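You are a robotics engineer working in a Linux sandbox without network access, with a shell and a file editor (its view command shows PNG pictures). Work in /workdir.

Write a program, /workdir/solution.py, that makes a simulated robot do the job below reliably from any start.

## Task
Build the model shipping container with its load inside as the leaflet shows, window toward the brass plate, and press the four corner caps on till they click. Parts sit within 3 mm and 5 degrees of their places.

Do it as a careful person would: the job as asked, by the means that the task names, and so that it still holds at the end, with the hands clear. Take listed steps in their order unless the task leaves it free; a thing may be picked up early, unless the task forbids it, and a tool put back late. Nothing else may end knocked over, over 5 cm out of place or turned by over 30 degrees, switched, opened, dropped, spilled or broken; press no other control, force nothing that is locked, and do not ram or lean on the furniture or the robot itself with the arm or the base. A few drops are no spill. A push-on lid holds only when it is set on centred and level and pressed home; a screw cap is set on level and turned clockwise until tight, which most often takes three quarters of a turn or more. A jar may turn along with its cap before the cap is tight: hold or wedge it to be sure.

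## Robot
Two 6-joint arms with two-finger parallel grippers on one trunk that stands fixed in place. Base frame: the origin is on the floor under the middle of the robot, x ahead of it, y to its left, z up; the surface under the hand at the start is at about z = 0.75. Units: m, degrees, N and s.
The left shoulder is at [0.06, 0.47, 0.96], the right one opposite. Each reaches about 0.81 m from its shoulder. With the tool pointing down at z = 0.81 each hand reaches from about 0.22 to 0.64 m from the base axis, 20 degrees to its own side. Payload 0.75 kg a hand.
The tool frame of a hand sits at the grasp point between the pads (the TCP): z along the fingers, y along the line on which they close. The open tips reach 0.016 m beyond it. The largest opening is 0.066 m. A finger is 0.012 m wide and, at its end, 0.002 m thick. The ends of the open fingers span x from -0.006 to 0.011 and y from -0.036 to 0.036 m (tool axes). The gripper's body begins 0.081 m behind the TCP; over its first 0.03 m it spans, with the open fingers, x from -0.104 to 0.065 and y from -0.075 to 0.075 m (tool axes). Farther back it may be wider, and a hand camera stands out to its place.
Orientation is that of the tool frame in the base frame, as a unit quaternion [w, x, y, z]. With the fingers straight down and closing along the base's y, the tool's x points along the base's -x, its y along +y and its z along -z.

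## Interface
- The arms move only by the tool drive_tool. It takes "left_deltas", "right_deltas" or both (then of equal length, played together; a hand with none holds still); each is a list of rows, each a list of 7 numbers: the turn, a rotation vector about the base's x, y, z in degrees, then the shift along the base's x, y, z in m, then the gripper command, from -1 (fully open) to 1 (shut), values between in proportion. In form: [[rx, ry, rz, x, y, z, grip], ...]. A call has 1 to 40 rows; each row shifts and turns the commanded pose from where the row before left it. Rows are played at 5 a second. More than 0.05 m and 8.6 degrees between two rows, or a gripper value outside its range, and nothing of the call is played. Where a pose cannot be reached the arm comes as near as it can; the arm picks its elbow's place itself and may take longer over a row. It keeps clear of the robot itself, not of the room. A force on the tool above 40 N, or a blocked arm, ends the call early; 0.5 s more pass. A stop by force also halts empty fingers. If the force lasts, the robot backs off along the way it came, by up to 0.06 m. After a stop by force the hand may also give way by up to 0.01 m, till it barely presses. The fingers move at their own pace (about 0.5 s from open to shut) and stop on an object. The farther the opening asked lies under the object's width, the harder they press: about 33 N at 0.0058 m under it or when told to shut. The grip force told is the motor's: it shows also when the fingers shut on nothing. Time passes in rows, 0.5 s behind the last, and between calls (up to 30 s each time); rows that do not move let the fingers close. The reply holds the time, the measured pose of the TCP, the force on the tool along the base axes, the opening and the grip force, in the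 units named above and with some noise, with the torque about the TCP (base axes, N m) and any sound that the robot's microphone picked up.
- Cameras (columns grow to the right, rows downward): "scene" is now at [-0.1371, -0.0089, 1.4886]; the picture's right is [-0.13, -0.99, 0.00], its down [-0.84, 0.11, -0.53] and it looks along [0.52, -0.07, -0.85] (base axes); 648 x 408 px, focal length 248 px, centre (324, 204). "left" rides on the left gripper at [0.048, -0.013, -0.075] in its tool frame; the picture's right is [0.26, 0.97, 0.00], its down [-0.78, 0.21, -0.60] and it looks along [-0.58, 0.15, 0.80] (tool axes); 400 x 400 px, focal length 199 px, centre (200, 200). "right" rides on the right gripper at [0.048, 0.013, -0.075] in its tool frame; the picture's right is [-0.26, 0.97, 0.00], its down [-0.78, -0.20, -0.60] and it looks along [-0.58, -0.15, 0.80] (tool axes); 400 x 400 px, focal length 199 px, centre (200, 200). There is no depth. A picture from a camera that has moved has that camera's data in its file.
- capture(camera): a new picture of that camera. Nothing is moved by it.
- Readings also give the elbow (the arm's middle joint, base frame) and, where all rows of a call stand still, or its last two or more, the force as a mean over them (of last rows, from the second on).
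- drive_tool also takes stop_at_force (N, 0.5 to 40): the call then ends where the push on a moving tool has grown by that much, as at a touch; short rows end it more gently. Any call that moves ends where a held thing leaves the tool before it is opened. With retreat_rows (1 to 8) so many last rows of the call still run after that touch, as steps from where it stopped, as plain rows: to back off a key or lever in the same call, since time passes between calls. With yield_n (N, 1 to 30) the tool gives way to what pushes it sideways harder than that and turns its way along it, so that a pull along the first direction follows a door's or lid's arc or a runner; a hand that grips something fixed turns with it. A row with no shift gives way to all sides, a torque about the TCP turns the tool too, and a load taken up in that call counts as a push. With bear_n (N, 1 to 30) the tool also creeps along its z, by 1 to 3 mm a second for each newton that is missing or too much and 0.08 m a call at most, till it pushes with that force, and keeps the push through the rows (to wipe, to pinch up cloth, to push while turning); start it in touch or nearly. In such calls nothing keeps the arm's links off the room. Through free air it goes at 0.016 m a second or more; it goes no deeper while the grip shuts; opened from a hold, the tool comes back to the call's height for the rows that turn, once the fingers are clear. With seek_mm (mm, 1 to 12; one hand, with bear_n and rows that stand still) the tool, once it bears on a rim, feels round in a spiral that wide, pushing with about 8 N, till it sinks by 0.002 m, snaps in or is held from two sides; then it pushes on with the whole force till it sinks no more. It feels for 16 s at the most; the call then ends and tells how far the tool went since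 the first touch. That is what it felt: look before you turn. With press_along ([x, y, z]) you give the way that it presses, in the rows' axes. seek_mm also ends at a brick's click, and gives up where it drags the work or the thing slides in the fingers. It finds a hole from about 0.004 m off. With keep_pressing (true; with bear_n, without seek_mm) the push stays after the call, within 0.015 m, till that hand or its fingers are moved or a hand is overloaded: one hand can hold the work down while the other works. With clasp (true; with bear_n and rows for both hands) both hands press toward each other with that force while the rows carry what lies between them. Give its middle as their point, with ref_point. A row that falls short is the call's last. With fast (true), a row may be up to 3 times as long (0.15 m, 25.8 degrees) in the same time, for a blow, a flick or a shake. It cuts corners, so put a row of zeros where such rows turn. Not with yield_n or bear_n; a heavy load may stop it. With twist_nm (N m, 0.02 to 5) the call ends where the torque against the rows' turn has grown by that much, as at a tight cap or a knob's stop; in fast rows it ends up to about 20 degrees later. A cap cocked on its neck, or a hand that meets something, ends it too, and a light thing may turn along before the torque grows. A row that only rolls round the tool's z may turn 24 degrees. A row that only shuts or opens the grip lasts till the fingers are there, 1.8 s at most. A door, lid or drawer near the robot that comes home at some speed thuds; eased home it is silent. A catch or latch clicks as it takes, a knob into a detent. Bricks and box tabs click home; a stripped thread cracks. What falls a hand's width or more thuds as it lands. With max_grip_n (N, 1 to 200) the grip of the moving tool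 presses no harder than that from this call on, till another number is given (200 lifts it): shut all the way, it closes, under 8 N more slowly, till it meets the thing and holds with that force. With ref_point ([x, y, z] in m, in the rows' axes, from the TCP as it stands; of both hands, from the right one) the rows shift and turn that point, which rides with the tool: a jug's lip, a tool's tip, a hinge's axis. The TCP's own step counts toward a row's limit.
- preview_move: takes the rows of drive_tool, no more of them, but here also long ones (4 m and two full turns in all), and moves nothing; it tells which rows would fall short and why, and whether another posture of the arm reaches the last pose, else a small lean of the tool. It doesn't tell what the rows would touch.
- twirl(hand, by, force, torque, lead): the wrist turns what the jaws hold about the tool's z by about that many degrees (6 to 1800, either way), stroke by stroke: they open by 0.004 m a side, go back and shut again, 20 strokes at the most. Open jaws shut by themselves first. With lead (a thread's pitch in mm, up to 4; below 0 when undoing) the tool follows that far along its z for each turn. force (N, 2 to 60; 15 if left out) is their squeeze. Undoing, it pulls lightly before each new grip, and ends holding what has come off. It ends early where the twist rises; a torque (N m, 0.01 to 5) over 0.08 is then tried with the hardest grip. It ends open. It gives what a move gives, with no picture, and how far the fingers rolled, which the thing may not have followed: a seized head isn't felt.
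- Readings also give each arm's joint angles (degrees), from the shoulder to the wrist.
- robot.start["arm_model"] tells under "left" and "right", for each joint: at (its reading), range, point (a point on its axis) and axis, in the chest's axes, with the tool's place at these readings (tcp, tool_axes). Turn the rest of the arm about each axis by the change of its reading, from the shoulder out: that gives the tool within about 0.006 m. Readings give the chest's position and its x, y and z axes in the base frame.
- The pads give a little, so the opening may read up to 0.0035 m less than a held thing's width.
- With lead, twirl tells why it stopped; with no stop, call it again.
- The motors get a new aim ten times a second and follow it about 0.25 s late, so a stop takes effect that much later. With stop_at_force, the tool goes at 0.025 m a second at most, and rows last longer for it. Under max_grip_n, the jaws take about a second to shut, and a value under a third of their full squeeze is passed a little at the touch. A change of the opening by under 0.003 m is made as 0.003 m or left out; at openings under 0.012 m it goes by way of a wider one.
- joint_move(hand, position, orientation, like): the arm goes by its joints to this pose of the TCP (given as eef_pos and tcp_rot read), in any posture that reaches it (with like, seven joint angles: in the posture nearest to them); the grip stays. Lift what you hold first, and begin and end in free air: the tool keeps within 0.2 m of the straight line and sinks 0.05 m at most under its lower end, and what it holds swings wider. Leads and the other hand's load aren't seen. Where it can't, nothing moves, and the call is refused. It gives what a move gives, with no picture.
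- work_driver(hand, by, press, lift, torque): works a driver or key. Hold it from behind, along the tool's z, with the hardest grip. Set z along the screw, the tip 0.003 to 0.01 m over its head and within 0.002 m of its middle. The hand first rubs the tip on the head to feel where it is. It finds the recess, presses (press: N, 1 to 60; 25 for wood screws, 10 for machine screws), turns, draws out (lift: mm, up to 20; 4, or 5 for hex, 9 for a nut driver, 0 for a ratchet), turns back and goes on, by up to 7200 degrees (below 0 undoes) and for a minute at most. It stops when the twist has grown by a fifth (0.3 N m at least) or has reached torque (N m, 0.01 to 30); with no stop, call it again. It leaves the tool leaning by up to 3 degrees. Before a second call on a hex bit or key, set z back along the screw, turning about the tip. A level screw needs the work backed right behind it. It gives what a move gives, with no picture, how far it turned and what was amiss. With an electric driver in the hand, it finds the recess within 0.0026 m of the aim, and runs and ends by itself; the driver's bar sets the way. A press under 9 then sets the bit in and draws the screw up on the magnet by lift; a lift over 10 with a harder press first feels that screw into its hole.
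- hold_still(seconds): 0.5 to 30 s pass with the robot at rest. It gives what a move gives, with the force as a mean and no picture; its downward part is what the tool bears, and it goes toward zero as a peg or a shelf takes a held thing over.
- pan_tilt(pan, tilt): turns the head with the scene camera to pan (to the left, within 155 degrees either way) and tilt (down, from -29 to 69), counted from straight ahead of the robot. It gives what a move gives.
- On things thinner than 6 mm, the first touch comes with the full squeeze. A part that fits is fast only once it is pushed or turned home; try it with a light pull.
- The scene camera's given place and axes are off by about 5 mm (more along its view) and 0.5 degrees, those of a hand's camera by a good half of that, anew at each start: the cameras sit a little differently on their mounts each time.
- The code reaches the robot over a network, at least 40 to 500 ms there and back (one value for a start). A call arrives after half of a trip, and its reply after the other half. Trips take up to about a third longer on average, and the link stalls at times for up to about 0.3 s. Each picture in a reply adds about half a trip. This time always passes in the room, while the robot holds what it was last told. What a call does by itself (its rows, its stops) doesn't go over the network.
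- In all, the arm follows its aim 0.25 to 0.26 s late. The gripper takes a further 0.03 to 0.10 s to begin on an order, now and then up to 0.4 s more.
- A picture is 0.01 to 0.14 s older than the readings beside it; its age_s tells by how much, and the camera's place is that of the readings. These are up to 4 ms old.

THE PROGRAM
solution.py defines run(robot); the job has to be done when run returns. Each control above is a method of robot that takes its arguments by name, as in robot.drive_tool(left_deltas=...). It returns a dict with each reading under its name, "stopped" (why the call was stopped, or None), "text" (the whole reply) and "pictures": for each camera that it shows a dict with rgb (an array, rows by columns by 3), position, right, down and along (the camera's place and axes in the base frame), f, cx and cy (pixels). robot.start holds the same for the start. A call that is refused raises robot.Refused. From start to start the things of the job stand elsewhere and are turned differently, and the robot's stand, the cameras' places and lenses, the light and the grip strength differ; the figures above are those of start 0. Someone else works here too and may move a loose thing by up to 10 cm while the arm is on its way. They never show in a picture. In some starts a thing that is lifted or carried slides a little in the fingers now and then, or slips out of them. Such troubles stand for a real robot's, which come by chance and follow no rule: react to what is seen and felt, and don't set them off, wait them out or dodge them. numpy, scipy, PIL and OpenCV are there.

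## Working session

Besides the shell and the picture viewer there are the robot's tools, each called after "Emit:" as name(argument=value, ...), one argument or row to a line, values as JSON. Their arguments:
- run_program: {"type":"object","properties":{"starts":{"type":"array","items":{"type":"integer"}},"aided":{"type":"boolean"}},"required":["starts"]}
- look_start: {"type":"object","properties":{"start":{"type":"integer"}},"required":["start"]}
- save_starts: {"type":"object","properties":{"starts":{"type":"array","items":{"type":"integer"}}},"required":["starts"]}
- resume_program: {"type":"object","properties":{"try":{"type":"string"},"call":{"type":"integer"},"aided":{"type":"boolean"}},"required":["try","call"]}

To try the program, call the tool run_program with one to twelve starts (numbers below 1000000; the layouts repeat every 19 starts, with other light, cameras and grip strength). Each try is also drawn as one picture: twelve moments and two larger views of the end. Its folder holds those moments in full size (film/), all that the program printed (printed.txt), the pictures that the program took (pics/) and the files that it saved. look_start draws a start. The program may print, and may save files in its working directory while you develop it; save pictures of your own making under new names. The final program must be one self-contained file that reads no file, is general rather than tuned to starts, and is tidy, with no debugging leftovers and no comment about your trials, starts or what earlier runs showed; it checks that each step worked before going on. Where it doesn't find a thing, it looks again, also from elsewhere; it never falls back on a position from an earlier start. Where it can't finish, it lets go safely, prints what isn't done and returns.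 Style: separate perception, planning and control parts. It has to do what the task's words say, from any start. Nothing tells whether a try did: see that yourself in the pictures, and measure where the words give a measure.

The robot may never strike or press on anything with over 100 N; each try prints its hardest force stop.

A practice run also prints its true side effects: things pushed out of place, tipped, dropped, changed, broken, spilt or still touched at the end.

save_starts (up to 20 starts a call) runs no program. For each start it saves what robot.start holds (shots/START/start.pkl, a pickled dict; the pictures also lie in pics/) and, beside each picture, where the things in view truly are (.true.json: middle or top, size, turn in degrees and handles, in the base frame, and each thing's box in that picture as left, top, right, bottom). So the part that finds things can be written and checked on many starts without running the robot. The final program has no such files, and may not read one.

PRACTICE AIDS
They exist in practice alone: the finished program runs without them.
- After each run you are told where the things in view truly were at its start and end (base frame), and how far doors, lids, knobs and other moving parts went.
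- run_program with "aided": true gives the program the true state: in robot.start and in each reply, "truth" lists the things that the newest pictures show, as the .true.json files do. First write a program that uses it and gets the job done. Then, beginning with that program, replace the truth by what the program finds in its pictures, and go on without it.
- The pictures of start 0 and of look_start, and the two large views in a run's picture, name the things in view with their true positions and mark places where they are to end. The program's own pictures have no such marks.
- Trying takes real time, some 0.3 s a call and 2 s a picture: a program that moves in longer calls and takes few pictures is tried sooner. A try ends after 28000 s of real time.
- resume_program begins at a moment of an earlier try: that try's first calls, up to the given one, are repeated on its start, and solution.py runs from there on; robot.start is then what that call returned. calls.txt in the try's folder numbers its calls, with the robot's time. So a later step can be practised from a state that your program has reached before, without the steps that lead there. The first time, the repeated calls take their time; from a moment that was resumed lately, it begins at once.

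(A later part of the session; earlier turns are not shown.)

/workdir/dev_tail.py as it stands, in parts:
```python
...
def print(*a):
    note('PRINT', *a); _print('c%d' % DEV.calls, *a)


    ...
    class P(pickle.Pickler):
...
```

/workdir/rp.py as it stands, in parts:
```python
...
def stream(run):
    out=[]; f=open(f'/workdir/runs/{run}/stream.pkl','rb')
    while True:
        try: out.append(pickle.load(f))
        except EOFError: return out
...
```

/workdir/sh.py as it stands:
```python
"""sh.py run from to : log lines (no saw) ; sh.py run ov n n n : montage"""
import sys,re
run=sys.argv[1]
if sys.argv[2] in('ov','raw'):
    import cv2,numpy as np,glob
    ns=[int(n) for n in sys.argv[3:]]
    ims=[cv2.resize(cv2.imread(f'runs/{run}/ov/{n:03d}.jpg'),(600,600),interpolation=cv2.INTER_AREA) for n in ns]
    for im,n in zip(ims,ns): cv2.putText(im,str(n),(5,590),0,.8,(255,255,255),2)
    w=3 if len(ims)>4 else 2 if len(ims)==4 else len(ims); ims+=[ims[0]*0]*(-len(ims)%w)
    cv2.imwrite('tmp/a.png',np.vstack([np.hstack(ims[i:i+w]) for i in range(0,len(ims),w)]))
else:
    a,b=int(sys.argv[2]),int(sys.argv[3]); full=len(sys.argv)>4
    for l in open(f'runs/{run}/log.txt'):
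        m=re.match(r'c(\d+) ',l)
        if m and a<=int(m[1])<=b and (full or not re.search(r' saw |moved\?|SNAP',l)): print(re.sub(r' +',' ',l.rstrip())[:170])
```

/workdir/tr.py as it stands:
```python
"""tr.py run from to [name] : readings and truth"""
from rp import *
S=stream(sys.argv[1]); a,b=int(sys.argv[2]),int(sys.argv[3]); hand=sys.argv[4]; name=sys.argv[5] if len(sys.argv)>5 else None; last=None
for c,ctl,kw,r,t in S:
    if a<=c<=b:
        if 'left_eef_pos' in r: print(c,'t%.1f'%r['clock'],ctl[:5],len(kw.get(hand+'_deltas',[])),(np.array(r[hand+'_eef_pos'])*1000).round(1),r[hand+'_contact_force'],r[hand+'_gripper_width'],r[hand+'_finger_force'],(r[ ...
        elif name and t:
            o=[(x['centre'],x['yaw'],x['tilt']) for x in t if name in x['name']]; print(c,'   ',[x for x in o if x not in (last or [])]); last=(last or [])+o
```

```bash
cd /workdir && grep -E "FILL|PRINT|move |plan |found|miss|seat " runs/018_start21/log.txt | sed 's/  */ /g' | cut -c1-150 | awk '{c=substr($1,2)+0} c<700' | head -150
```

```text
c49 p23 t113 found board 0.658 0.318 [0.461 0.332 0.756] 0.001
c49 p23 t113 found board 0.752 0.737 [ 0.482 -0.258 0.756] 0.018
c49 p23 t113 found long wall 0.759 0.804 [ 0.615 -0.259 0.796] 0.247
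c49 p23 t113 found window 0.681 0.694 [ 0.563 -0.259 0.797] 2.727
c49 p23 t113 found bin 0.951 0.795 [ 0.445 -0.254 0.778] 0.052
c49 p23 t113 found drum 0.843 0.660 [ 0.366 -0.167 0.786] 0.059
c49 p23 t113 found post 0.743 0.863 [ 0.51 -0.29 0.8 ] 0.098
c49 p23 t113 found post 0.720 0.787 [0.439 0.39 0.796] 1.671
c49 p23 t113 found post 0.823 0.698 [ 0.51 -0.36 0.8 ] 0.027
c49 p23 t113 found post 0.668 0.748 [0.434 0.444 0.789] 0.866
c49 p23 t113 found door 0.792 0.741 [ 0.515 -0.183 0.796] 0.320
c49 p23 t113 found marble block 0.915 0.918 [ 0.448 -0.312 0.784] 0.086
c49 p23 t113 found cap 0.897 0.917 [ 0.349 -0.306 0.768] 0.014
c49 p23 t113 found cap 0.946 0.866 [ 0.353 -0.367 0.768] 0.023
c49 p23 t113 found cap 0.862 0.812 [ 0.481 -0.385 0.768] 0.018
c49 p23 t113 found pallet 0.939 0.887 [ 0.431 -0.171 0.769] 0.046
c49 p23 t113 found pallet 0.703 0.528 [0.338 0.293 0.764] 178.155
c56 p26 t160 found post 0.716 0.872 [0.426 0.445 0.789] 1.707
c62 p29 t181 found pallet 0.772 0.761 [0.33 0.297 0.76 ] 176.640
c73 p34 t208 found roof 0.647 0.528 [0.603 0.412 0.769] 4.823
c80 p37 t228 found roof 0.756 0.652 [0.6 0.442 0.761] 0.261
c132 p60 t366 found roof 0.875 0.888 [0.602 0.443 0.765] 2.375
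c151 p69 t418 found short wall 0.731 0.640 [0.452 0.255 0.79 ] 3.792
c157 p72 t438 found short wall 0.878 0.755 [0.454 0.253 0.787] 2.550
c164 p75 t457 found bin 0.706 0.677 [0.57 0.254 0.772] 1.367
c170 p78 t473 found bin 0.845 0.589 [0.562 0.254 0.77 ] 2.869
c190 p87 t527 found bin 1.079 0.921 [0.57 0.257 0.771] 2.435
c196 p90 t546 found bin 0.735 0.582 [0.567 0.256 0.77 ] 6.295
c210 p96 t584 found bin 0.714 0.620 [0.571 0.255 0.773] 17.034
c216 p99 t603 found bin 0.830 0.718 [0.57 0.257 0.767] 3.889
c267 p121 t737 found cap 0.636 0.668 [0.484 0.356 0.769] 0.017
c294 p133 t813 found pallet 0.628 0.605 [0.315 0.349 0.766] 94.841
c301 p136 t840 found pallet 0.629 0.580 [0.347 0.248 0.78 ] 169.862
c306 p138 t855 found pallet 0.919 0.463 [ 0.335 -0.342 0.764] 94.101
c312 p141 t872 found pallet 0.810 0.596 [ 0.324 -0.247 0.794] 120.836
c316 p143 t884 found pallet 0.759 0.380 [ 0.339 -0.202 0.762] 108.824
c322 p146 t907 found pallet 0.682 0.532 [ 0.424 -0.145 0.791] 73.786
c329 p149 t928 found pallet 0.796 0.536 [ 0.564 -0.133 0.759] 116.074
c336 p152 t951 found pallet 0.932 0.546 [ 0.536 -0.126 0.773] 103.759
c336 p152 t951 === FILL pallet [-0.064 0. 0.018] plinth [0.506 0.01 0.38 ]
c413 p163 t1137 plan direct inf
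c413 p163 t1137 plan by a stopover 20.297 inf [[0. 1. 0. ] [0.55 0.38 0.79]]
c413 p163 t1137 move pallet left [0.33 0.296 0.76 ] 176.923 False
c430 p166 t1199 plan by a stopover 8.367 inf [[0. 0. 1. ] [0.38 0.25 0.76]]
c430 p166 t1199 move pallet left [0.551 0.39 0.787] 89.958 False
c458 p178 t1297 found pallet 0.711 0.528 [ 0.485 -0.169 0.772] 171.992
c464 p181 t1316 found pallet 0.783 0.592 [ 0.452 -0.06 0.785] 33.202
c469 p183 t1332 found pallet 0.862 0.616 [0.335 0.207 0.784] 96.667
c475 p186 t1350 found pallet 0.760 0.492 [0.333 0.318 0.774] 21.727
c481 p189 t1366 found pallet 0.703 0.772 [0.559 0.385 0.784] 94.675
c487 p192 t1386 found pallet 0.788 0.819 [0.553 0.384 0.782] 94.785
c487 p192 t1386 plan by a stopover 9.333 inf [[0. 0. 1. ] [0.38 0.25 0.76]]
c487 p192 t1386 move pallet left [0.553 0.384 0.782] 94.785 False
c502 p195 t1434 plan direct 2.219
c502 p195 t1434 move pallet left [0.376 0.25 0.77 ] 0.081 True
c511 p199 t1464 found pallet 0.803 0.543 [0.373 0.248 0.761] 175.239
c524 p205 t1495 found pallet 0.971 0.748 [ 0.405 -0.146 0.788] 73.696
c530 p208 t1514 found pallet 0.784 0.681 [ 0.31 -0.1 0.81] 96.925
c536 p211 t1530 found pallet 0.832 0.666 [ 0.41 -0.147 0.782] 112.127
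c536 p211 t1530 plan direct 1.096
c536 p211 t1530 move pallet right [ 0.431 -0.171 0.769] 0.024 True
c546 p215 t1559 found pallet 1.073 0.904 [ 0.458 -0.185 0.769] 0.024
c546 p215 t1559 plan by a stopover 14.753 inf [[0.5 0.87 0. ] [0.35 0.05 0.77]]
c546 p215 t1559 move pallet right [ 0.536 -0.126 0.773] 103.776 False
c554 p219 t1594 found pallet 1.049 0.467 [ 0.432 -0.132 0.788] 96.363
c560 p222 t1618 found pallet 0.828 0.396 [ 0.408 -0.261 0.789] 86.441
c566 p225 t1633 found pallet 0.826 0.452 [ 0.513 -0.321 0.786] 89.975
c572 p228 t1658 found pallet 0.813 0.515 [ 0.434 -0.386 0.772] 97.511
c579 p231 t1680 found pallet 0.700 0.543 [ 0.34 -0.064 0.769] 13.352
c585 p234 t1699 found pallet 0.639 0.632 [ 0.34 -0.065 0.771] 158.333
c589 p236 t1710 found pallet 0.932 0.440 [ 0.334 -0.211 0.778] 91.814
c595 p239 t1731 found pallet 0.827 0.375 [ 0.338 -0.275 0.767] 92.646
c600 p241 t1750 found pallet 0.862 0.723 [0.38 0.239 0.759] 169.142
c606 p244 t1766 found pallet 0.875 0.473 [0.355 0.354 0.769] 25.632
c613 p247 t1787 found pallet 0.898 0.433 [ 0.442 -0.149 0.785] 94.977
c619 p250 t1806 found pallet 0.717 0.538 [ 0.401 -0.057 0.777] 30.623
c625 p253 t1822 found pallet 0.859 0.424 [ 0.482 -0.348 0.786] 81.846
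c631 p256 t1843 found pallet 0.994 0.585 [ 0.381 -0.29 0.785] 15.117
c631 p256 t1843 plan direct 0.903
c631 p256 t1843 move pallet right [ 0.457 -0.185 0.769] 0.004 True
c639 p257 t1865 PRINT Trouble: the right arm was stopped (stopped in row 12 (right hand): the held thing left the tool; the commanded pose is now the 
c649 p261 t1887 found pallet 1.084 0.937 [ 0.426 -0.147 0.769] 0.015
c655 p264 t1907 found pallet 1.098 0.897 [ 0.427 -0.147 0.769] 0.216
c661 p267 t1929 found pallet 0.815 0.494 [ 0.413 -0.252 0.781] 91.162
c667 p270 t1943 found pallet 0.948 0.583 [ 0.541 -0.263 0.786] 89.505
c680 p276 t1989 found pallet 0.670 0.772 [ 0.403 -0.057 0.766] 174.179
c686 p279 t2009 found pallet 0.707 0.640 [ 0.403 -0.057 0.772] 166.136
c690 p281 t2020 found pallet 0.872 0.496 [ 0.343 -0.255 0.76 ] 113.329
c696 p284 t2042 found pallet 1.039 0.646 [ 0.45 -0.23 0.83] 95.485
```

```bash
cd /workdir && python3 sh.py 018_start21 0 49 f | grep -v found | head -40; grep calib runs/018_start2[0-4]/log.txt | cut -c1-260
```

```text
c4 p1 t5 plinth [ 0.39 0.5 0.01 21.64] [ 0.39 0.5 0.01 21.21] [ 0.28 0.55 -0.26 83.47] [ 0.39 0.5 0.01 21.26]
c4 p1 t5 saw s plint:0.86/328 1
c6 p2 t11 saw l plint:0.75/969 1
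c8 p3 t16 saw l plint:0.43/684 1
c8 p3 t16 saw l plint:0.53/662 1
c8 p3 t16 plinth [ 0.4 0.51 0.06 23.81] [ 0.31 0.52 0.04 30.88] [ 0.39 0.51 0.06 24.37] [ 0.4 0.51 0.06 23.79]
c8 p3 t16 saw l plint:0.64/708 1
c10 p4 t20 saw l plint:0.32/716 1
c10 p4 t20 saw l plint:0.62/725 1
c10 p4 t20 plinth [ 0.36 0.52 0. 27. ] [ 0.32 0.44 -0.16 173.3 ] [ 0.52 0.51 0.02 23.26] [ 0.19 0.48 0.26 11.61]
c10 p4 t20 saw l plint:0.90/662 1
c12 p5 t26 saw l plint:0.84/989 1
c14 p6 t32 saw l plint:0.70/759 1
c16 p7 t37 saw l 0
c18 p8 t41 saw l plint:1.00/16 1
c20 p9 t45 saw l plint:0.33/170 1
c22 p10 t48 saw l plint:0.34/197 1
c24 p11 t54 saw l 0
c26 p12 t58 saw l 0
c29 p13 t66 saw r plint:0.88/783 1
c31 p14 t71 saw r plint:0.86/976 1
c33 p15 t77 saw r plint:0.89/767 1
c35 p16 t82 saw r plint:0.84/753 1
c37 p17 t86 saw r plint:0.94/769 1
c39 p18 t91 saw r plint:0.52/294 1
c41 p19 t96 saw r plint:0.91/344 1
c43 p20 t99 saw r plint:0.92/302 1
c45 p21 t102 saw r plint:0.81/209 1
c47 p22 t108 saw r plint:0.34/232 1
c49 p23 t113 saw r plint:0.77/133 1
c49 p23 t113 brass -4.955
c49 p23 t113 saw r board:0.67/245 1
c49 p23 t113 saw r board:0.56/197 1
c49 p23 t113 saw r board:0.76/243 1
c49 p23 t113 saw r board:0.73/198 1
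c49 p23 t113 saw r board:0.43/244 1
c49 p23 t113 saw r board:0.29/200 1
c49 p23 t113 saw r board:0.27/237 1
c49 p23 t113 saw r board:0.66/253 1
c49 p23 t113 saw r board:0.48/237 1
runs/018_start20/log.txt:c49 p23 t110  calib left [ 0.84  0.01 -0.   -2.6  -0.51 -2.16] [ 0.44 -1.3   0.33] mount [ 0.27  0.    0.02  1.49 -0.54 -2.4 ] sd [0.037 0.205 0.277 0.361 0.299 0.264]
runs/018_start20/log.txt:c49 p23 t110  calib right [-0.14 -0.05  0.36  0.18 -0.52  1.11] [1.58 0.35 1.89] mount [0.036 0.04  0.055 0.227 0.535 0.278] sd [0.031 0.206 0.276 0.334 0.23  0.275]
runs/018_start21/log.txt:c336 p152 t951  calib left [ 0.05  0.88 -2.48  0.48  2.07  2.88] [ 0.78  4.87 -5.07] mount [ 0.13  0.73  0.47 -1.92 -8.34  4.48] sd [0.021 0.204 0.274 0.334 0.112 0.116]
runs/018_start21/log.txt:c336 p152 t951  calib right [ 0.39  0.21 -0.46 -1.29 -1.31  1.25] [-0.41 -7.36 -0.99] mount [-0.06  0.16  0.18 -0.63 -0.63  1.25] sd [0.016 0.205 0.274 0.303 0.104 0.12 ]
runs/018_start22/log.txt:c49 p23 t117  calib left [ 0.73  0.19 -0.28 -2.83 -0.09 -0.54] [-0.52 -1.15 -0.46] mount [-0.36 -0.23 -0.17  1.58 -0.99  0.32] sd [0.033 0.208 0.275 0.346 0.249 0.274]
runs/018_start22/log.txt:c49 p23 t117  calib right [ 0.02 -0.11  0.24  0.05 -1.13  0.58] [-0.56  1.19  0.67] mount [ 0.25  0.27  0.22 -1.05 -1.46 -4.31] sd [0.033 0.205 0.276 0.356 0.219 0.253]
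runs/018_start23/log.txt:c49 p23 t96  calib left [-0.89 -0.04  0.14  2.56  1.51  1.32] [-0.03  0.67  1.11] mount [-0.03 -0.09 -0.14  2.02  2.11 -2.65] sd [0.037 0.207 0.276 0.369 0.219 0.223]
runs/018_start23/log.txt:c49 p23 t96  calib right [ 0.38  0.18  0.17 -1.07  0.5   0.31] [-1.45 -0.74  2.44] mount [-0.17 -0.16 -0.07 -1.1   2.03  5.02] sd [0.032 0.207 0.275 0.322 0.292 0.321]
runs/018_start24/log.txt:c49 p23 t103  calib left [-0.95  0.39 -0.36 -0.44  2.3  -1.37] [-1.14  1.11  1.61] mount [ 0.25  0.15  0.16 -1.44 -2.87  0.16] sd [0.034 0.205 0.277 0.358 0.223 0.218]
runs/018_start24/log.txt:c49 p23 t103  calib right [ 0.06  0.01 -0.12  2.93 -1.92  0.78] [ 1.27 -1.26  0.27] mount [-0.04 -0.14 -0.1   1.11 -0.23 -1.37] sd [0.032 0.206 0.276 0.344 0.219 0.238]
```

```bash
cd /workdir && python3 sh.py 018_start21 ov 2 3 4 5 6 9
```

```text
(no output)
```

View /workdir/tmp/a.png

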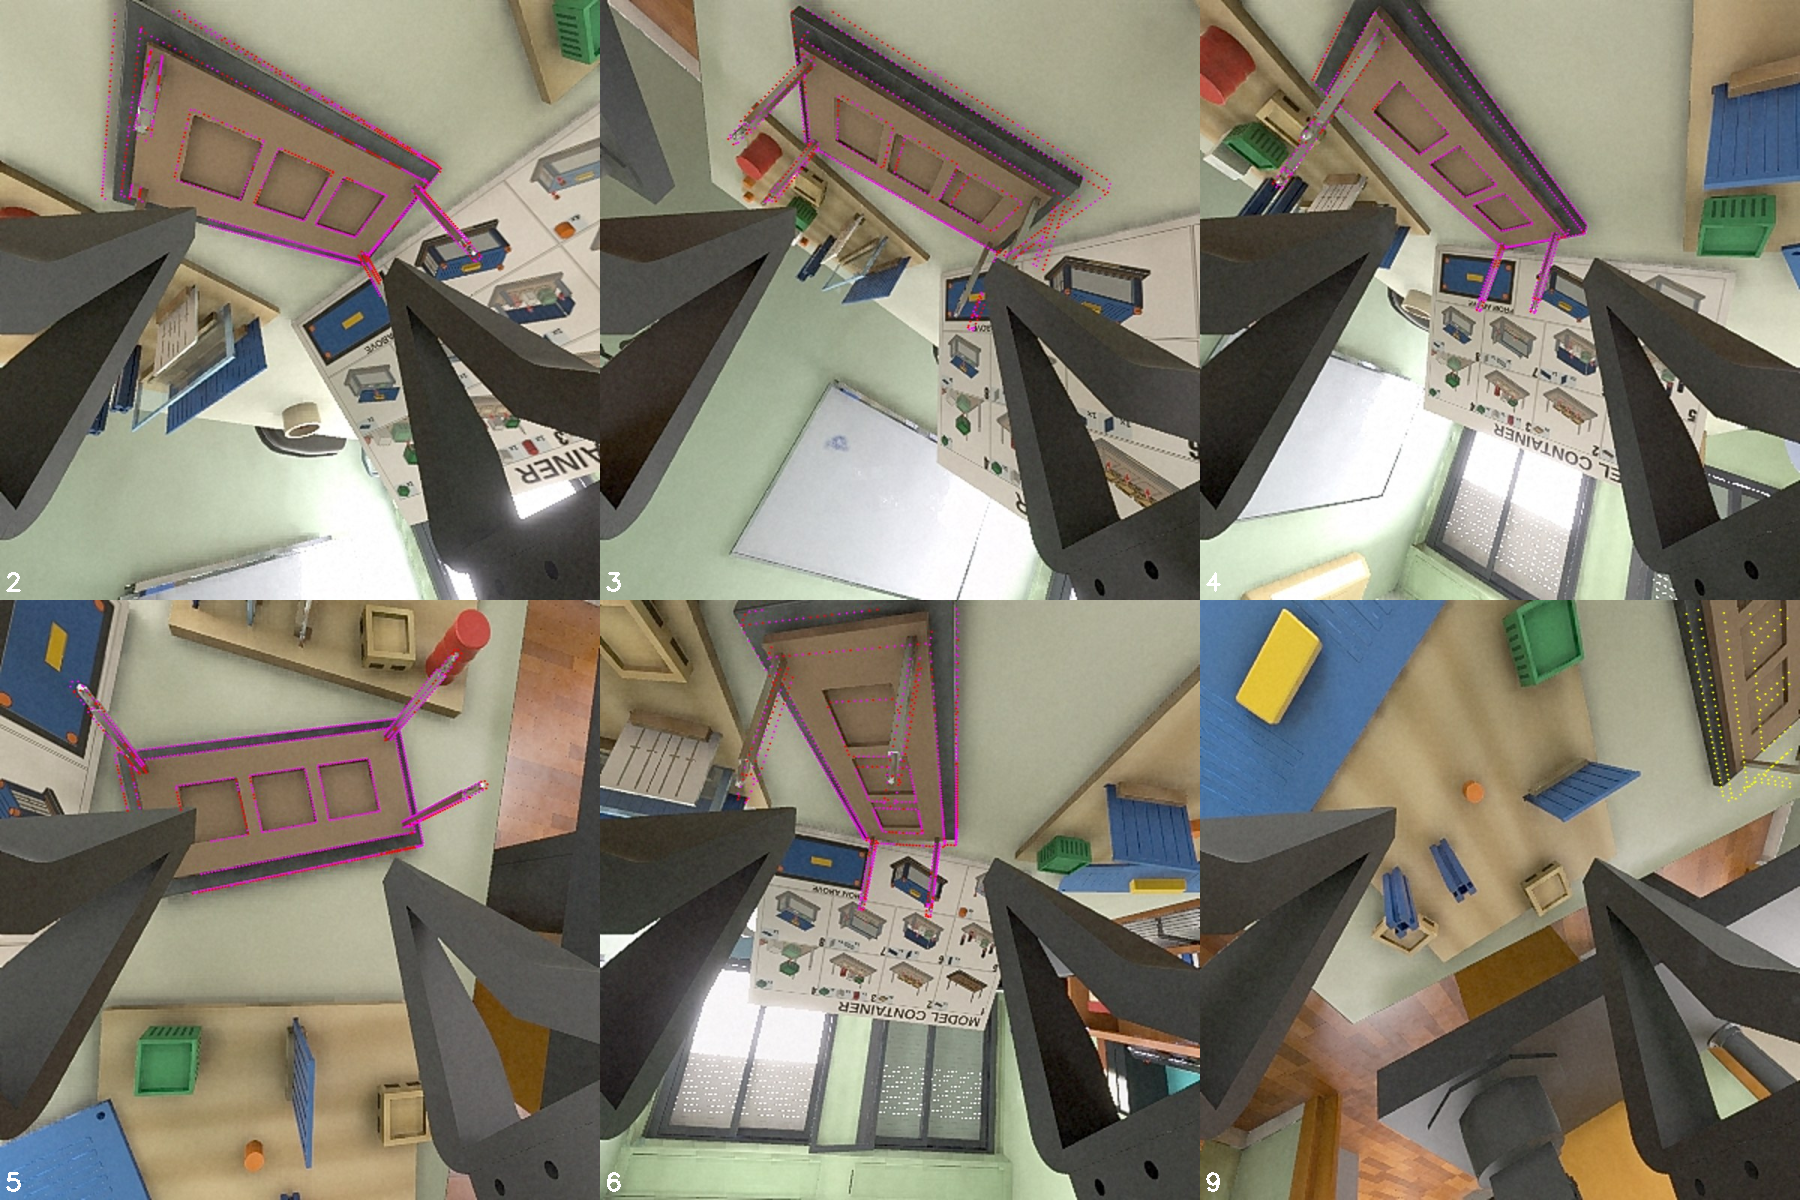

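```bash
cd /workdir && for s in 20 22 23 24 25 26 27 28 29 30 32; do echo -n "$s: "; awk '{p=substr($2,2)+0} p<=17 && /saw [lr] plint/' runs/018_start$s/log.txt | grep -oE "p[0-9]+ |plint:[0-9.]+/[0-9]+" | paste - - | awk '$1!~/^p(7|8|9|10|11|12)$/{printf "%s ", substr($2,7)}'; echo; done; python3 sh.py 018_start28 795 842 | cut -c1-140
```

```text
20: 0.94/715 0.94/627 0.94/756 0.96/704 0.92/775 0.86/760 0.95/910 0.90/711 0.91/719 0.91/768 
22: 0.96/772 0.96/717 0.96/679 0.40/776 0.41/806 0.98/833 0.97/609 0.95/1028 0.93/709 0.94/728 0.94/1078 0.96/687 
23: 0.94/1010 0.95/710 0.92/768 0.95/698 0.94/692 0.97/858 0.95/676 0.93/730 0.93/716 0.96/622 
24: 0.85/834 0.93/636 0.88/780 0.96/684 0.93/775 0.96/1038 0.95/1051 0.95/745 0.97/765 0.95/710 
25: 0.85/736 0.90/615 0.88/714 0.83/779 0.89/689 0.90/799 0.95/956 0.93/722 0.83/768 0.96/690 
26: 0.89/786 0.96/617 0.91/716 0.87/708 0.92/768 0.89/813 0.93/1045 0.93/749 0.96/692 0.92/644 
27: 0.93/1039 0.96/692 0.94/678 0.96/701 0.93/732 0.88/729 0.97/888 0.92/707 0.95/779 0.96/713 
28: 0.85/755 0.87/705 0.84/735 0.88/755 0.91/701 0.92/1075 0.93/684 0.96/751 0.97/893 0.94/688 
29: 0.95/1011 0.90/688 0.92/722 0.92/758 0.92/638 0.97/706 0.96/1037 0.97/697 0.92/715 0.98/777 
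30: 0.93/1013 0.83/776 0.89/783 0.89/760 0.88/753 0.96/708 0.95/779 0.97/713 0.97/725 0.92/736 
32: 0.96/952 0.94/698 0.95/749 0.92/695 0.96/721 0.97/962 0.93/705 0.90/701 0.92/741 0.94/689 
c795 p198 t1699 settled 2 [-0.21 -0.27 0.07 -0.72 -0.29 -1.08]
c796 p198 t1701 shut 19.400
c801 p200 t1715 follow roof 2 [1.7 0.95] [1.59 0.95]
c801 p200 t1715 lined up roof 2 [-0.02 -0.14 0.28 -0.14 0.79 1.97]
c807 p200 t1727 settled 5 [-0.62 0.143 0.242 -0.561 -0.096 -0.652]
c809 p202 t1727 follow roof 2 [1.71 0.95] [1.62 0.95]
c815 p202 t1738 settled 5 [-0.222 -0.37 0.043 0.281 0.692 -0.554]
c817 p204 t1738 follow roof 2 [1.74 0.96] [1.65 0.96]
c823 p204 t1749 settled 5 [-0.204 -0.569 -0.018 0.603 0.29 -0.44 ]
c824 p204 t1751 dip roof [-0.63 -0.06 -0.04 -0.14 -0.89 -6.53]
c825 p204 t1753 lower roof 0 [ 0.23 -0.35 0.02 1.2 0.92 0.77]
c829 p206 t1757 seat roof [-0.12 -0. 0.1 0.31 0.56 0.86] 0.978
c835 p208 t1781 seat door [4.46 0.54 0.82 2.57 0.27 0.66] 1.142
c835 p208 t1781 PRINT Trouble: the door does not sit right.
c835 p208 t1781 === FILL door [0.113 0. 0.023] plinth [ 0.36 -0.11 -1.65]
c841 p211 t1798 found door 0.718 0.967 [ 0.35 -0.23 0.82] 4.790
c841 p211 t1798 seat door [ 4.75 0.71 0.49 2.84 -1.03 1.58] 2.188
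c841 p211 t1798 plan direct inf
c841 p211 t1798 plan direct inf
c841 p211 t1798 PRINT Trouble: no grip brings the door to its place.
```

```bash
cd /workdir && grep -E "found cap|FILL cap|PRINT|move cap" runs/018_start29/log.txt | sed 's/  */ /g' | cut -c1-150; python3 - <<'E'
from rp import *
S=stream('018_start29'); seen=[]
for c,ctl,kw,r,t in S:
    for x in t or []:
        if 'cap' in x['name'] and c<200:
            k=(tuple(np.round(x['centre'],2)))
            if k not in seen: seen.append(k); print(c,x['centre'],x['tilt'])
E
```

```text
c49 p23 t107 found cap 0.875 0.905 [ 0.381 -0.372 0.769] 0.027
c49 p23 t107 found cap 0.833 0.936 [0.597 0.313 0.768] 0.016
c49 p23 t107 found cap 0.816 0.898 [ 0.409 -0.247 0.769] 0.016
c56 p26 t150 found cap 0.725 0.672 [ 0.32 -0.328 0.768] 70.661
c62 p29 t168 found cap 0.624 0.648 [ 0.253 -0.415 0.757] 34.662
c104 p47 t284 found cap 0.799 0.489 [ 0.321 -0.33 0.766] 85.186
c568 p167 t1320 PRINT Trouble: the long wall does not sit right.
c723 p202 t1650 === FILL cap [-0.113 -0.043 0.112] plinth [ 0.36 0.02 -1.71]
c723 p202 t1650 move cap left [0.597 0.313 0.768] 0.022 True
c748 p207 t1708 === FILL cap [-0.113 0.043 0.112] plinth [ 0.36 0.03 -1.71]
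c748 p207 t1708 move cap right [ 0.381 -0.372 0.769] 0.042 True
c777 p214 t1774 === FILL cap [ 0.113 -0.043 0.112] plinth [ 0.36 0.03 -1.71]
c777 p214 t1774 move cap right [ 0.409 -0.246 0.769] 0.038 True
c809 p221 t1838 === FILL cap [0.113 0.043 0.112] plinth [ 0.36 0.03 -1.7 ]
c817 p224 t1858 found cap 0.723 0.721 [ 0.321 -0.329 0.768] 67.683
c823 p227 t1875 found cap 0.675 0.635 [ 0.321 -0.325 0.764] 67.623
c851 p239 t1958 found cap 0.933 0.813 [ 0.322 -0.329 0.772] 16.854
c857 p242 t1975 found cap 0.734 0.633 [ 0.322 -0.33 0.765] 88.526
c871 p248 t2009 found cap 0.907 0.647 [ 0.321 -0.331 0.769] 24.318
c897 p260 t2083 PRINT A cap is nowhere to be seen.
c898 p260 t2088 PRINT Not done: cap.
```

```bash
cd /workdir && python3 tr.py 018_start28 700 854 none door | grep -v "\[\]" | cut -c1-200; python3 sh.py 018_start28 780 835 f | grep -E "door|saw" | cut -c1-220 | tail -22; python3 sh.py 018_start28 ov 204 205 206 207 208 209
```

```text
c801 p200 t1715 saw r roof*:0.94/196 1
c801 p200 t1715 saw l roof*:0.97/201 1
c801 p200 t1715 saw r roof*:0.93/196 1
c809 p202 t1727 saw l board:0.91/34 1
c809 p202 t1727 saw r door:0.31/63 plint:0.89/57 windo:0.62/19 drum:0.80/10 post:0.91/79 post:0.85/43 marbl:0.85/6 palle:0.69/11 9
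c809 p202 t1727 saw l roof*:0.97/202 1
c809 p202 t1727 saw r roof*:0.93/214 1
c809 p202 t1727 saw l roof*:0.98/201 1
c809 p202 t1727 saw r roof*:0.93/213 1
c817 p204 t1738 saw l board:0.85/33 1
c817 p204 t1738 saw r windo:0.18/19 door:0.36/63 plint:0.81/59 drum:0.64/11 post:0.94/78 post:0.90/42 marbl:0.83/6 palle:0.53/11 9
c817 p204 t1738 saw l roof*:0.99/201 1
c817 p204 t1738 saw r roof*:0.95/217 1
c817 p204 t1738 saw l roof*:0.99/203 1
c817 p204 t1738 saw r roof*:0.95/216 1
c828 p205 t1757 saw l roof:0.98/332 board:0.94/82 2
c829 p206 t1757 saw r door:0.07/14 plint:0.87/66 roof:0.92/237 post:0.97/54 post:0.76/17 6
c833 p207 t1775 saw r plint:0.74/73 roof:0.97/128 post:0.79/110 post:0.82/68 door:1.00/42 6
c835 p208 t1781 saw r plint:0.79/126 roof:0.94/36 post:0.93/142 post:0.87/81 door:1.00/49 6
c835 p208 t1781 seat door [4.46 0.54 0.82 2.57 0.27 0.66] 1.142
c835 p208 t1781 PRINT Trouble: the door does not sit right.
c835 p208 t1781 === FILL door [0.113 0. 0.023] plinth [ 0.36 -0.11 -1.65]Traceback (most recent call last):
  File "/workdir/tr.py", line 6, in <module>
    if 'left_eef_pos' in r: print(c,'t%.1f'%r['clock'],ctl[:5],len(kw.get(hand+'_deltas',[])),(np.array(r[hand+'_eef_pos'])*1000).round(1),r[hand+'_contact_force'],r[hand+'_gripper_width'],r[hand+'_finger_force'],(r['stopped'] or '')[:60])
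                                                                                                        ~^^^^^^^^^^^^^^^^^
KeyError: 'none_eef_pos'
```

View /workdir/tmp/a.png

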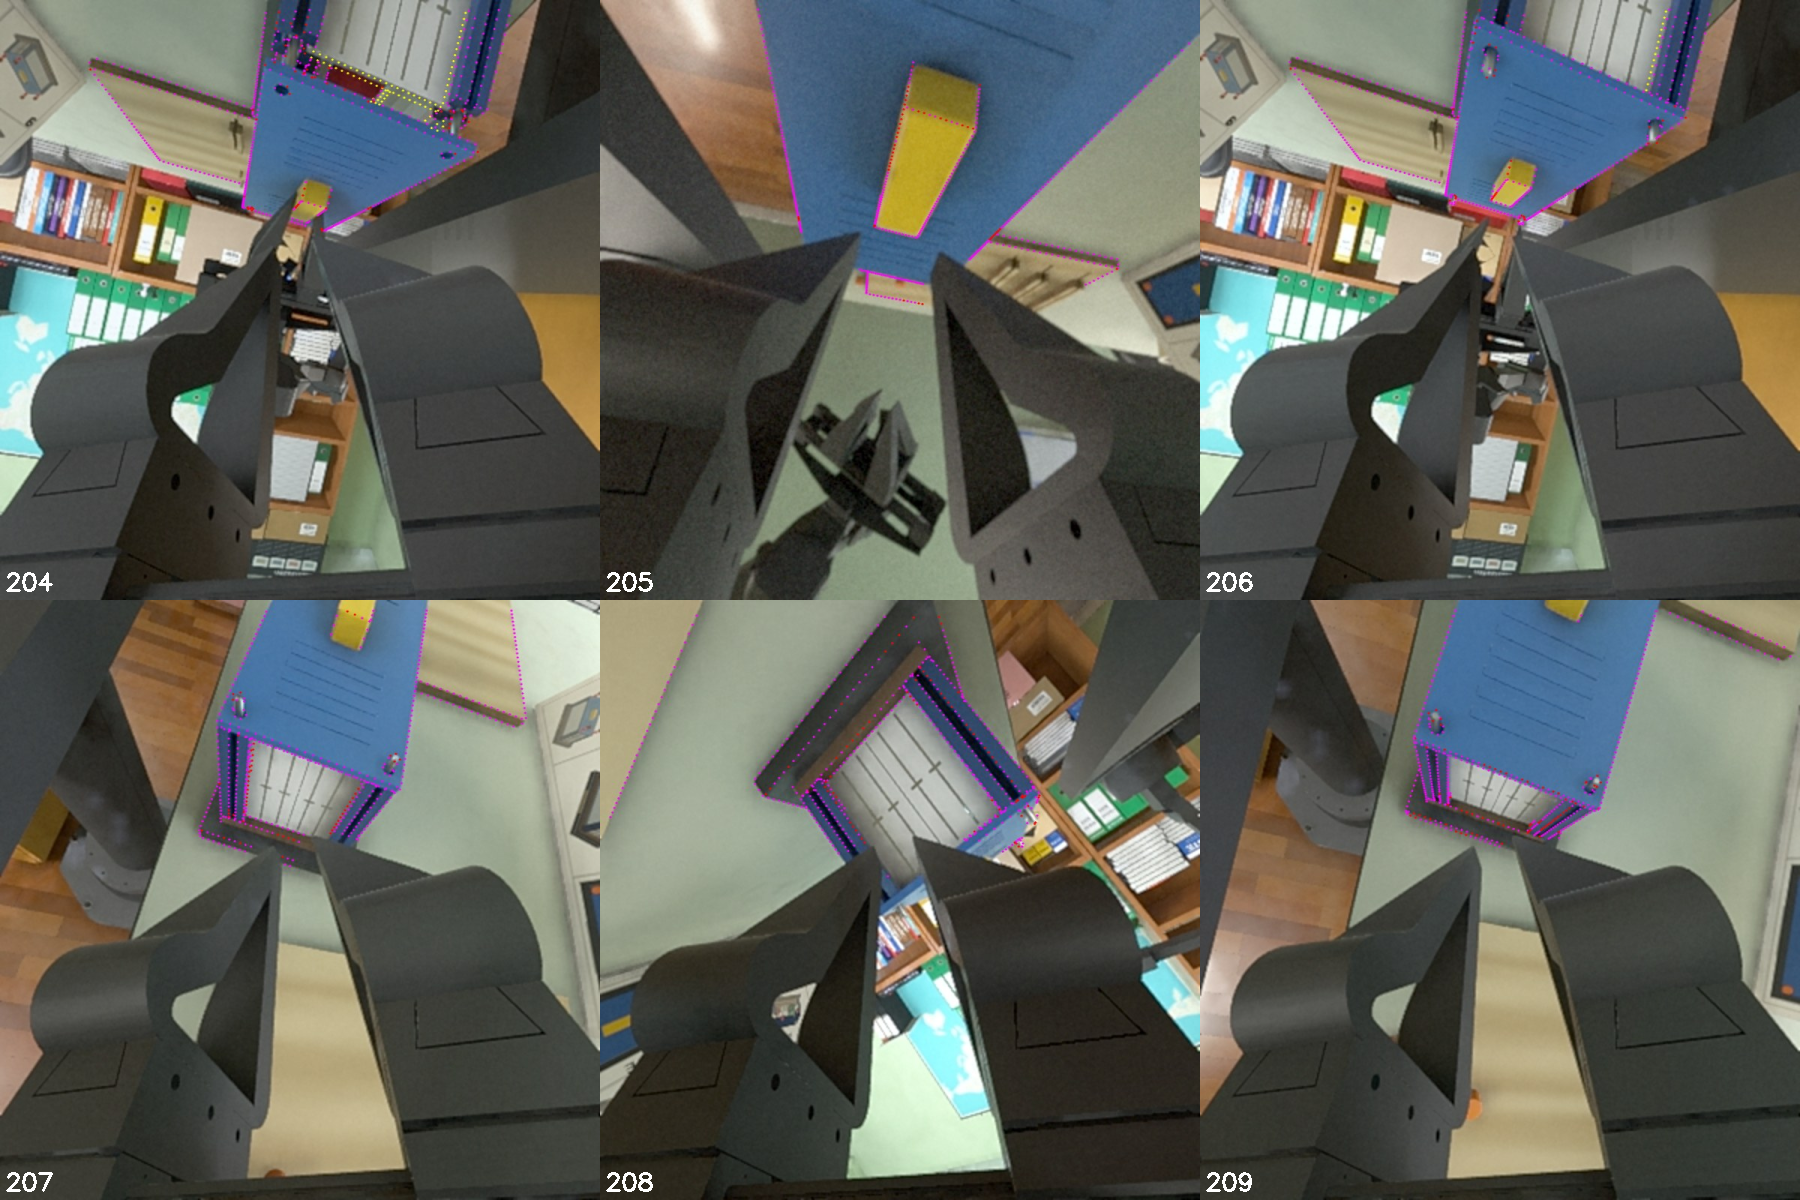

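```bash
cd /workdir && cat > fin.py <<'E'
"""fin.py batch : last true pose of each part against the plinth (aided runs)"""
import glob,sys
from rp import *
def rel(x,p):
    a=np.radians(p['yaw']); d=np.array(x['centre'])-p['centre']; c,s=np.cos(a),np.sin(a)
    return np.array([c*d[0]+s*d[1],-s*d[0]+c*d[1],d[2]])*1e3
NOM={'pallet':[(-64,0),(0,0),(64,0)],'bin':[(-64,0)],'marble':[(0,0)],'drum':[(64,0)],'post':[(x,y) for x in(-113,113) for y in(-43,43)],'short':[(-113,0)],'long':[(0,43)],'door':[(113,0)],'window':[(0,-43)],'roof':[(0,0)],'cap':[(x,y) for x in(-113,113) for y in(-43,43)]}
for d in sorted(glob.glob(f'runs/{sys.argv[1]}_*')):
    S=stream(d[5:]); last={}; P=None
    for c,ctl,kw,r,t in S:
        for x in t or []:
            if 'plinth' in x['name']: P=x
        for x in t or []:
            k=[k for k in NOM if k in x['name']]
            if k and P:
                k=k[0]; q=rel(x,P); n=min(NOM[k],key=lambda n:np.hypot(*(q[:2]-n))); e=q[:2]-n
                z0={'pallet':-35,'bin':-16 if q[2]<0 else 13,'marble':-9,'drum':-8,'roof':58,'cap':59}.get(k,4)
                if np.hypot(*e)<8 and abs(q[2]-z0)<6:
                    yaw=(x['yaw']-P['yaw']+45)%90-45 if k not in('cap','drum') else 0; last[k,n,z0]=(np.hypot(*e),q[2]-z0,yaw,min(x['tilt'],180-x['tilt']),c)
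    out={}
    for (k,n,z),v in last.items(): out.setdefault(k,[]).append(np.abs(v[:4]))
    print(d[5:],len(last),' '.join('%s %s'%(k,'/'.join('%.1f'%u for u in np.max(v,0))) for k,v in out.items()))
E
python3 fin.py 018; python3 - <<'E'
from rp import *
S=stream('018_start28'); print([t for *_,t in S if t][3][0])
E
```

```text
018_start20 15 pallet 0.5/0.0/0.0/0.0 bin 1.5/1.0/0.0/0.0 marble 0.0/0.0/0.0/0.0 drum 0.5/0.0/0.0/0.0 post 1.1/0.0/1.0/0.0 short 1.6/0.0/1.0/0.0 long 0.4/0.0/0.0/0.0 window 0.9/0.0/0.0/0.0 door 1.5/0.0/0.0/0.0
018_start21 2 pallet 6.0/5.0/2.0/1.0
018_start22 15 pallet 1.0/0.0/1.0/0.0 bin 1.0/1.0/0.0/0.0 marble 0.0/0.0/1.0/0.0 drum 1.7/0.0/0.0/0.0 post 1.8/0.0/3.0/0.0 short 0.9/0.0/1.0/0.0 long 0.1/0.0/0.0/0.0 window 0.9/0.0/0.0/0.0 door 1.1/0.0/0.0/0.0
018_start23 15 pallet 0.9/0.0/0.0/0.0 bin 2.4/1.0/0.0/0.0 marble 1.0/0.0/0.0/0.0 drum 0.7/0.0/0.0/0.0 post 0.9/0.0/1.0/0.0 short 0.9/0.0/0.0/0.0 long 0.9/0.0/0.0/0.0 window 0.9/0.0/0.0/0.0 door 0.9/0.0/0.0/0.0
018_start24 15 pallet 1.0/0.0/0.0/0.0 bin 1.0/1.0/0.0/0.0 marble 1.0/0.0/0.0/0.0 drum 0.6/0.0/0.0/0.0 post 1.7/0.0/6.0/0.0 short 0.9/0.0/0.0/0.0 long 1.5/0.0/0.0/0.0 window 0.6/0.0/0.0/0.0 door 2.3/0.0/1.0/0.0
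018_start25 15 pallet 1.0/0.0/1.0/0.0 bin 1.9/1.0/0.0/0.0 marble 1.0/0.0/1.0/0.0 drum 1.7/0.0/0.0/0.0 post 1.6/0.0/1.0/0.0 short 2.0/0.0/1.0/0.0 long 1.1/0.0/0.0/0.0 window 1.1/0.0/0.0/0.0 door 1.4/0.0/0.0/0.0
018_start26 15 pallet 1.3/0.0/0.0/0.0 bin 1.9/1.0/0.0/0.0 marble 0.0/0.0/0.0/0.0 drum 0.5/0.0/0.0/0.0 post 1.0/0.0/2.0/0.0 short 1.2/0.0/0.0/0.0 long 1.3/0.0/0.0/0.0 window 1.1/0.0/0.0/0.0 door 0.8/0.0/0.0/0.0
018_start27 15 pallet 1.2/0.0/0.0/0.0 bin 2.4/1.0/0.0/0.0 marble 0.0/0.0/0.0/0.0 drum 1.1/0.0/0.0/0.0 post 1.4/0.0/3.0/0.0 short 1.6/0.0/0.0/0.0 long 0.8/0.0/0.0/0.0 window 0.3/0.0/0.0/0.0 door 0.6/0.0/1.0/0.0
018_start28 15 pallet 1.0/0.0/0.0/0.0 bin 1.0/1.0/1.0/0.0 marble 1.0/0.0/0.0/0.0 drum 1.0/0.0/0.0/0.0 post 1.2/0.0/8.0/0.0 short 1.8/0.0/0.0/0.0 long 1.2/0.0/0.0/0.0 window 1.1/0.0/0.0/0.0 door 0.5/0.0/1.0/0.0
018_start29 19 pallet 1.0/0.0/0.0/0.0 bin 2.4/1.0/0.0/0.0 marble 1.4/0.0/0.0/0.0 drum 1.0/0.0/0.0/0.0 post 1.2/0.0/4.0/0.0 short 0.7/0.0/0.0/0.0 long 0.4/0.0/0.0/0.0 window 0.4/0.0/0.0/0.0 door 1.2/0.0/0.0/0.0 roof 1.4/0.0/0.0/0.0 cap 1.2/0.0/0.0/0.0
018_start30 15 pallet 1.5/0.0/0.0/0.0 bin 1.5/1.0/0.0/0.0 marble 0.0/0.0/0.0/0.0 drum 0.8/0.0/0.0/0.0 post 1.5/0.0/2.0/0.0 short 0.9/0.0/0.0/0.0 long 0.7/0.0/0.0/0.0 window 0.4/0.0/0.0/0.0 door 1.1/0.0/0.0/0.0
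018_start32 6 pallet 1.4/0.0/0.0/0.0 bin 0.0/5.0/0.0/0.0 marble 1.4/0.0/0.0/0.0
{'name': 'model plinth', 'centre': [0.493, -0.15, 0.811], 'size': [0.27, 0.132, 0.122], 'yaw': -90.0, 'tilt': 0, 'foot_top_z': [0.75, 0.872]}
```

```bash
cd /workdir && for k in "long wall" "short wall" door window; do grep -h "seat $k" runs/018_start*/log.txt | sed 's/  */ /g' | cut -c1-100; done
```

```text
c470 p125 t1069 seat long wall [-0.12 -0.32 -0.21 0.3 0.88 -0.33] 0.284
c466 p122 t1181 seat long wall [-0.44 -0.03 -0.16 -0.81 -0.33 0.2 ] 0.272
c562 p140 t1197 seat long wall [-0.469 -0.098 -0.089 -0.343 -0.538 0.328] 0.527
c499 p130 t1104 seat long wall [ 0.26 0.04 0.04 0.76 1.21 -0.05] 0.032
c537 p139 t1253 seat long wall [ 0.23 -0.01 0. 0.63 1.05 0.37] 0.387
c509 p137 t1139 seat long wall [-0.43 -0.56 -0.04 0.87 0.72 -2.56] -1.498
c514 p139 t1155 seat long wall [0.07 0.09 0.18 6.71 0.48 0.67] 0.840
c522 p143 t1173 seat long wall [ 0.79 -0.01 0.21 -0.22 1.32 0.31] 0.357
c504 p133 t1082 seat long wall [ 0.43 0.04 -0. 1.74 0.64 -1.06] -0.975
c721 p182 t1540 seat long wall [-3.11 0.44 0.14 -1.72 0.87 -0.48] 0.469
c563 p165 t1304 seat long wall [ 1.35 -0.48 -0.25 -0.85 3.07 0.51] 1.440
c568 p167 t1320 seat long wall [ 0.3 0.38 -0.17 -0.51 1.11 4.44] 5.154
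c577 p171 t1344 seat long wall [ 0.25 1.51 -0.6 4.44 1.5 1.6 ] 4.438
c608 p177 t1415 seat long wall [1.18 0.17 0.22 1.37 3. 0.44] 0.803
c612 p179 t1424 seat long wall [ 0.14 -0.46 0.05 0.09 1.07 1.67] 2.539
c526 p136 t1153 seat long wall [-0.11 -0.393 -0.114 -0.47 0.412 -0.361] 0.381
c440 p119 t996 seat short wall [-0.08 0.18 0.05 -1.04 -0.92 -1.93] -1.807
c423 p114 t1081 seat short wall [-0.41 -0.01 -0.02 0.68 -1.05 -0. ] 0.017
c532 p134 t1132 seat short wall [-0.16 0.09 -0.01 1.03 -0.97 0.09] 0.157
c468 p124 t1028 seat short wall [ 0.201 -0.332 -0.554 -0.183 -0.124 0.376] 0.599
c510 p133 t1182 seat short wall [ 0.36 0.29 -0.38 -1.89 -0.61 0.06] 0.264
c478 p131 t1066 seat short wall [ 0.19 0.02 -0.24 -0.99 -0.81 -0.16] -0.140
c468 p125 t1008 seat short wall [ 0.37 0.4 -0.1 -1.62 -0.61 0.24] 0.511
c694 p176 t1478 seat short wall [-0.447 0.069 -0.02 0.615 -0.674 0.108] 0.168
c518 p157 t1217 seat short wall [-0.336 0.068 0.504 0.79 -0.014 0.261] 0.318
c482 p128 t1062 seat short wall [ 0.238 -0.023 -0.052 -0.515 0.288 -0.084] -0.060
c572 p149 t1282 seat door [ 0.03 -0.26 0.02 2.06 -0.76 -0.19] -0.019
c527 p136 t1333 seat door [-2.11 0.19 -0.06 -0.41 0.57 0.06] 0.252
c626 p154 t1328 seat door [-2.07 -0.19 -0.04 0.46 0.54 -0.04] 0.149
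c551 p142 t1223 seat door [-0.57 -0.06 0.31 1.38 -0.93 -0.62] -0.562
c602 p153 t1402 seat door [-0.14 -0.26 -0.18 1. -0.91 -0.04] 0.134
c578 p155 t1302 seat door [-0.26 1.72 -0.07 1.11 -0.57 0.21] 1.339
c559 p145 t1203 seat door [-0.27 1.21 -0.05 1.8 -0.73 -0.22] 0.580
c788 p197 t1681 seat door [-1.98 1.91 0.82 1.01 0.49 0.18] 1.503
c835 p208 t1781 seat door [4.46 0.54 0.82 2.57 0.27 0.66] 1.142
c841 p211 t1798 seat door [ 4.75 0.71 0.49 2.84 -1.03 1.58] 2.188
c843 p212 t1807 seat door [ 4.75 0.7 0.44 2.77 -0.83 1.57] 2.178
c845 p213 t1809 seat door [ 4.75 0.7 0.46 2.57 -0.48 1.57] 2.176
c847 p214 t1812 seat door [ 4.75 0.7 0.44 2.65 -0.73 1.57] 2.175
c849 p215 t1815 seat door [ 4.75 0.7 0.42 2.61 -0.89 1.57] 2.173
c851 p216 t1817 seat door [ 4.75 0.7 0.44 2.56 -0.74 1.57] 2.173
c695 p195 t1591 seat door [-1.79 2.54 -0.12 1.95 1.17 0.12] 1.836
c597 p150 t1297 seat door [-0.286 0.36 0.355 0.638 -0.281 0.16 ] 0.405
c530 p141 t1201 seat window [ 0.39 -0.26 0.09 0.5 1.12 0.14] 0.642
c502 p130 t1266 seat window [-0.51 0.13 0.03 -1.32 0.27 0.03] 0.303
c600 p148 t1271 seat window [-0.354 0.378 0.111 -0.311 0.607 0.128] 0.849
c524 p136 t1166 seat window [ 0.25 -0.07 -0.03 0.73 1.13 0.09] 0.228
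c566 p145 t1326 seat window [0.337 0.062 0.055 0.108 0.339 0.094] 0.220
c552 p149 t1245 seat window [ 0.36 0.1 -0.05 -1.31 -0.67 0.29] 0.493
c662 p176 t1488 seat window [-0.69 -0.71 -0.74 0.77 0.62 -1.42] -0.055
c531 p139 t1144 seat window [ 0.446 -0.078 0.322 0.288 0.488 0.059] 0.222
c761 p190 t1620 seat window [-0.61 0.46 0.18 -2.03 0.4 -0.03] 0.850
c657 p187 t1516 seat window [-0.26 0.19 -0.04 -1.2 -0.75 0.11] 0.466
c569 p144 t1239 seat window [0.27 0.018 0.012 0.225 0.357 0.193] 0.235
c710 p175 t1531 seat window [-3.44 0.51 0.73 -0.95 1. -1.43] -0.318
```

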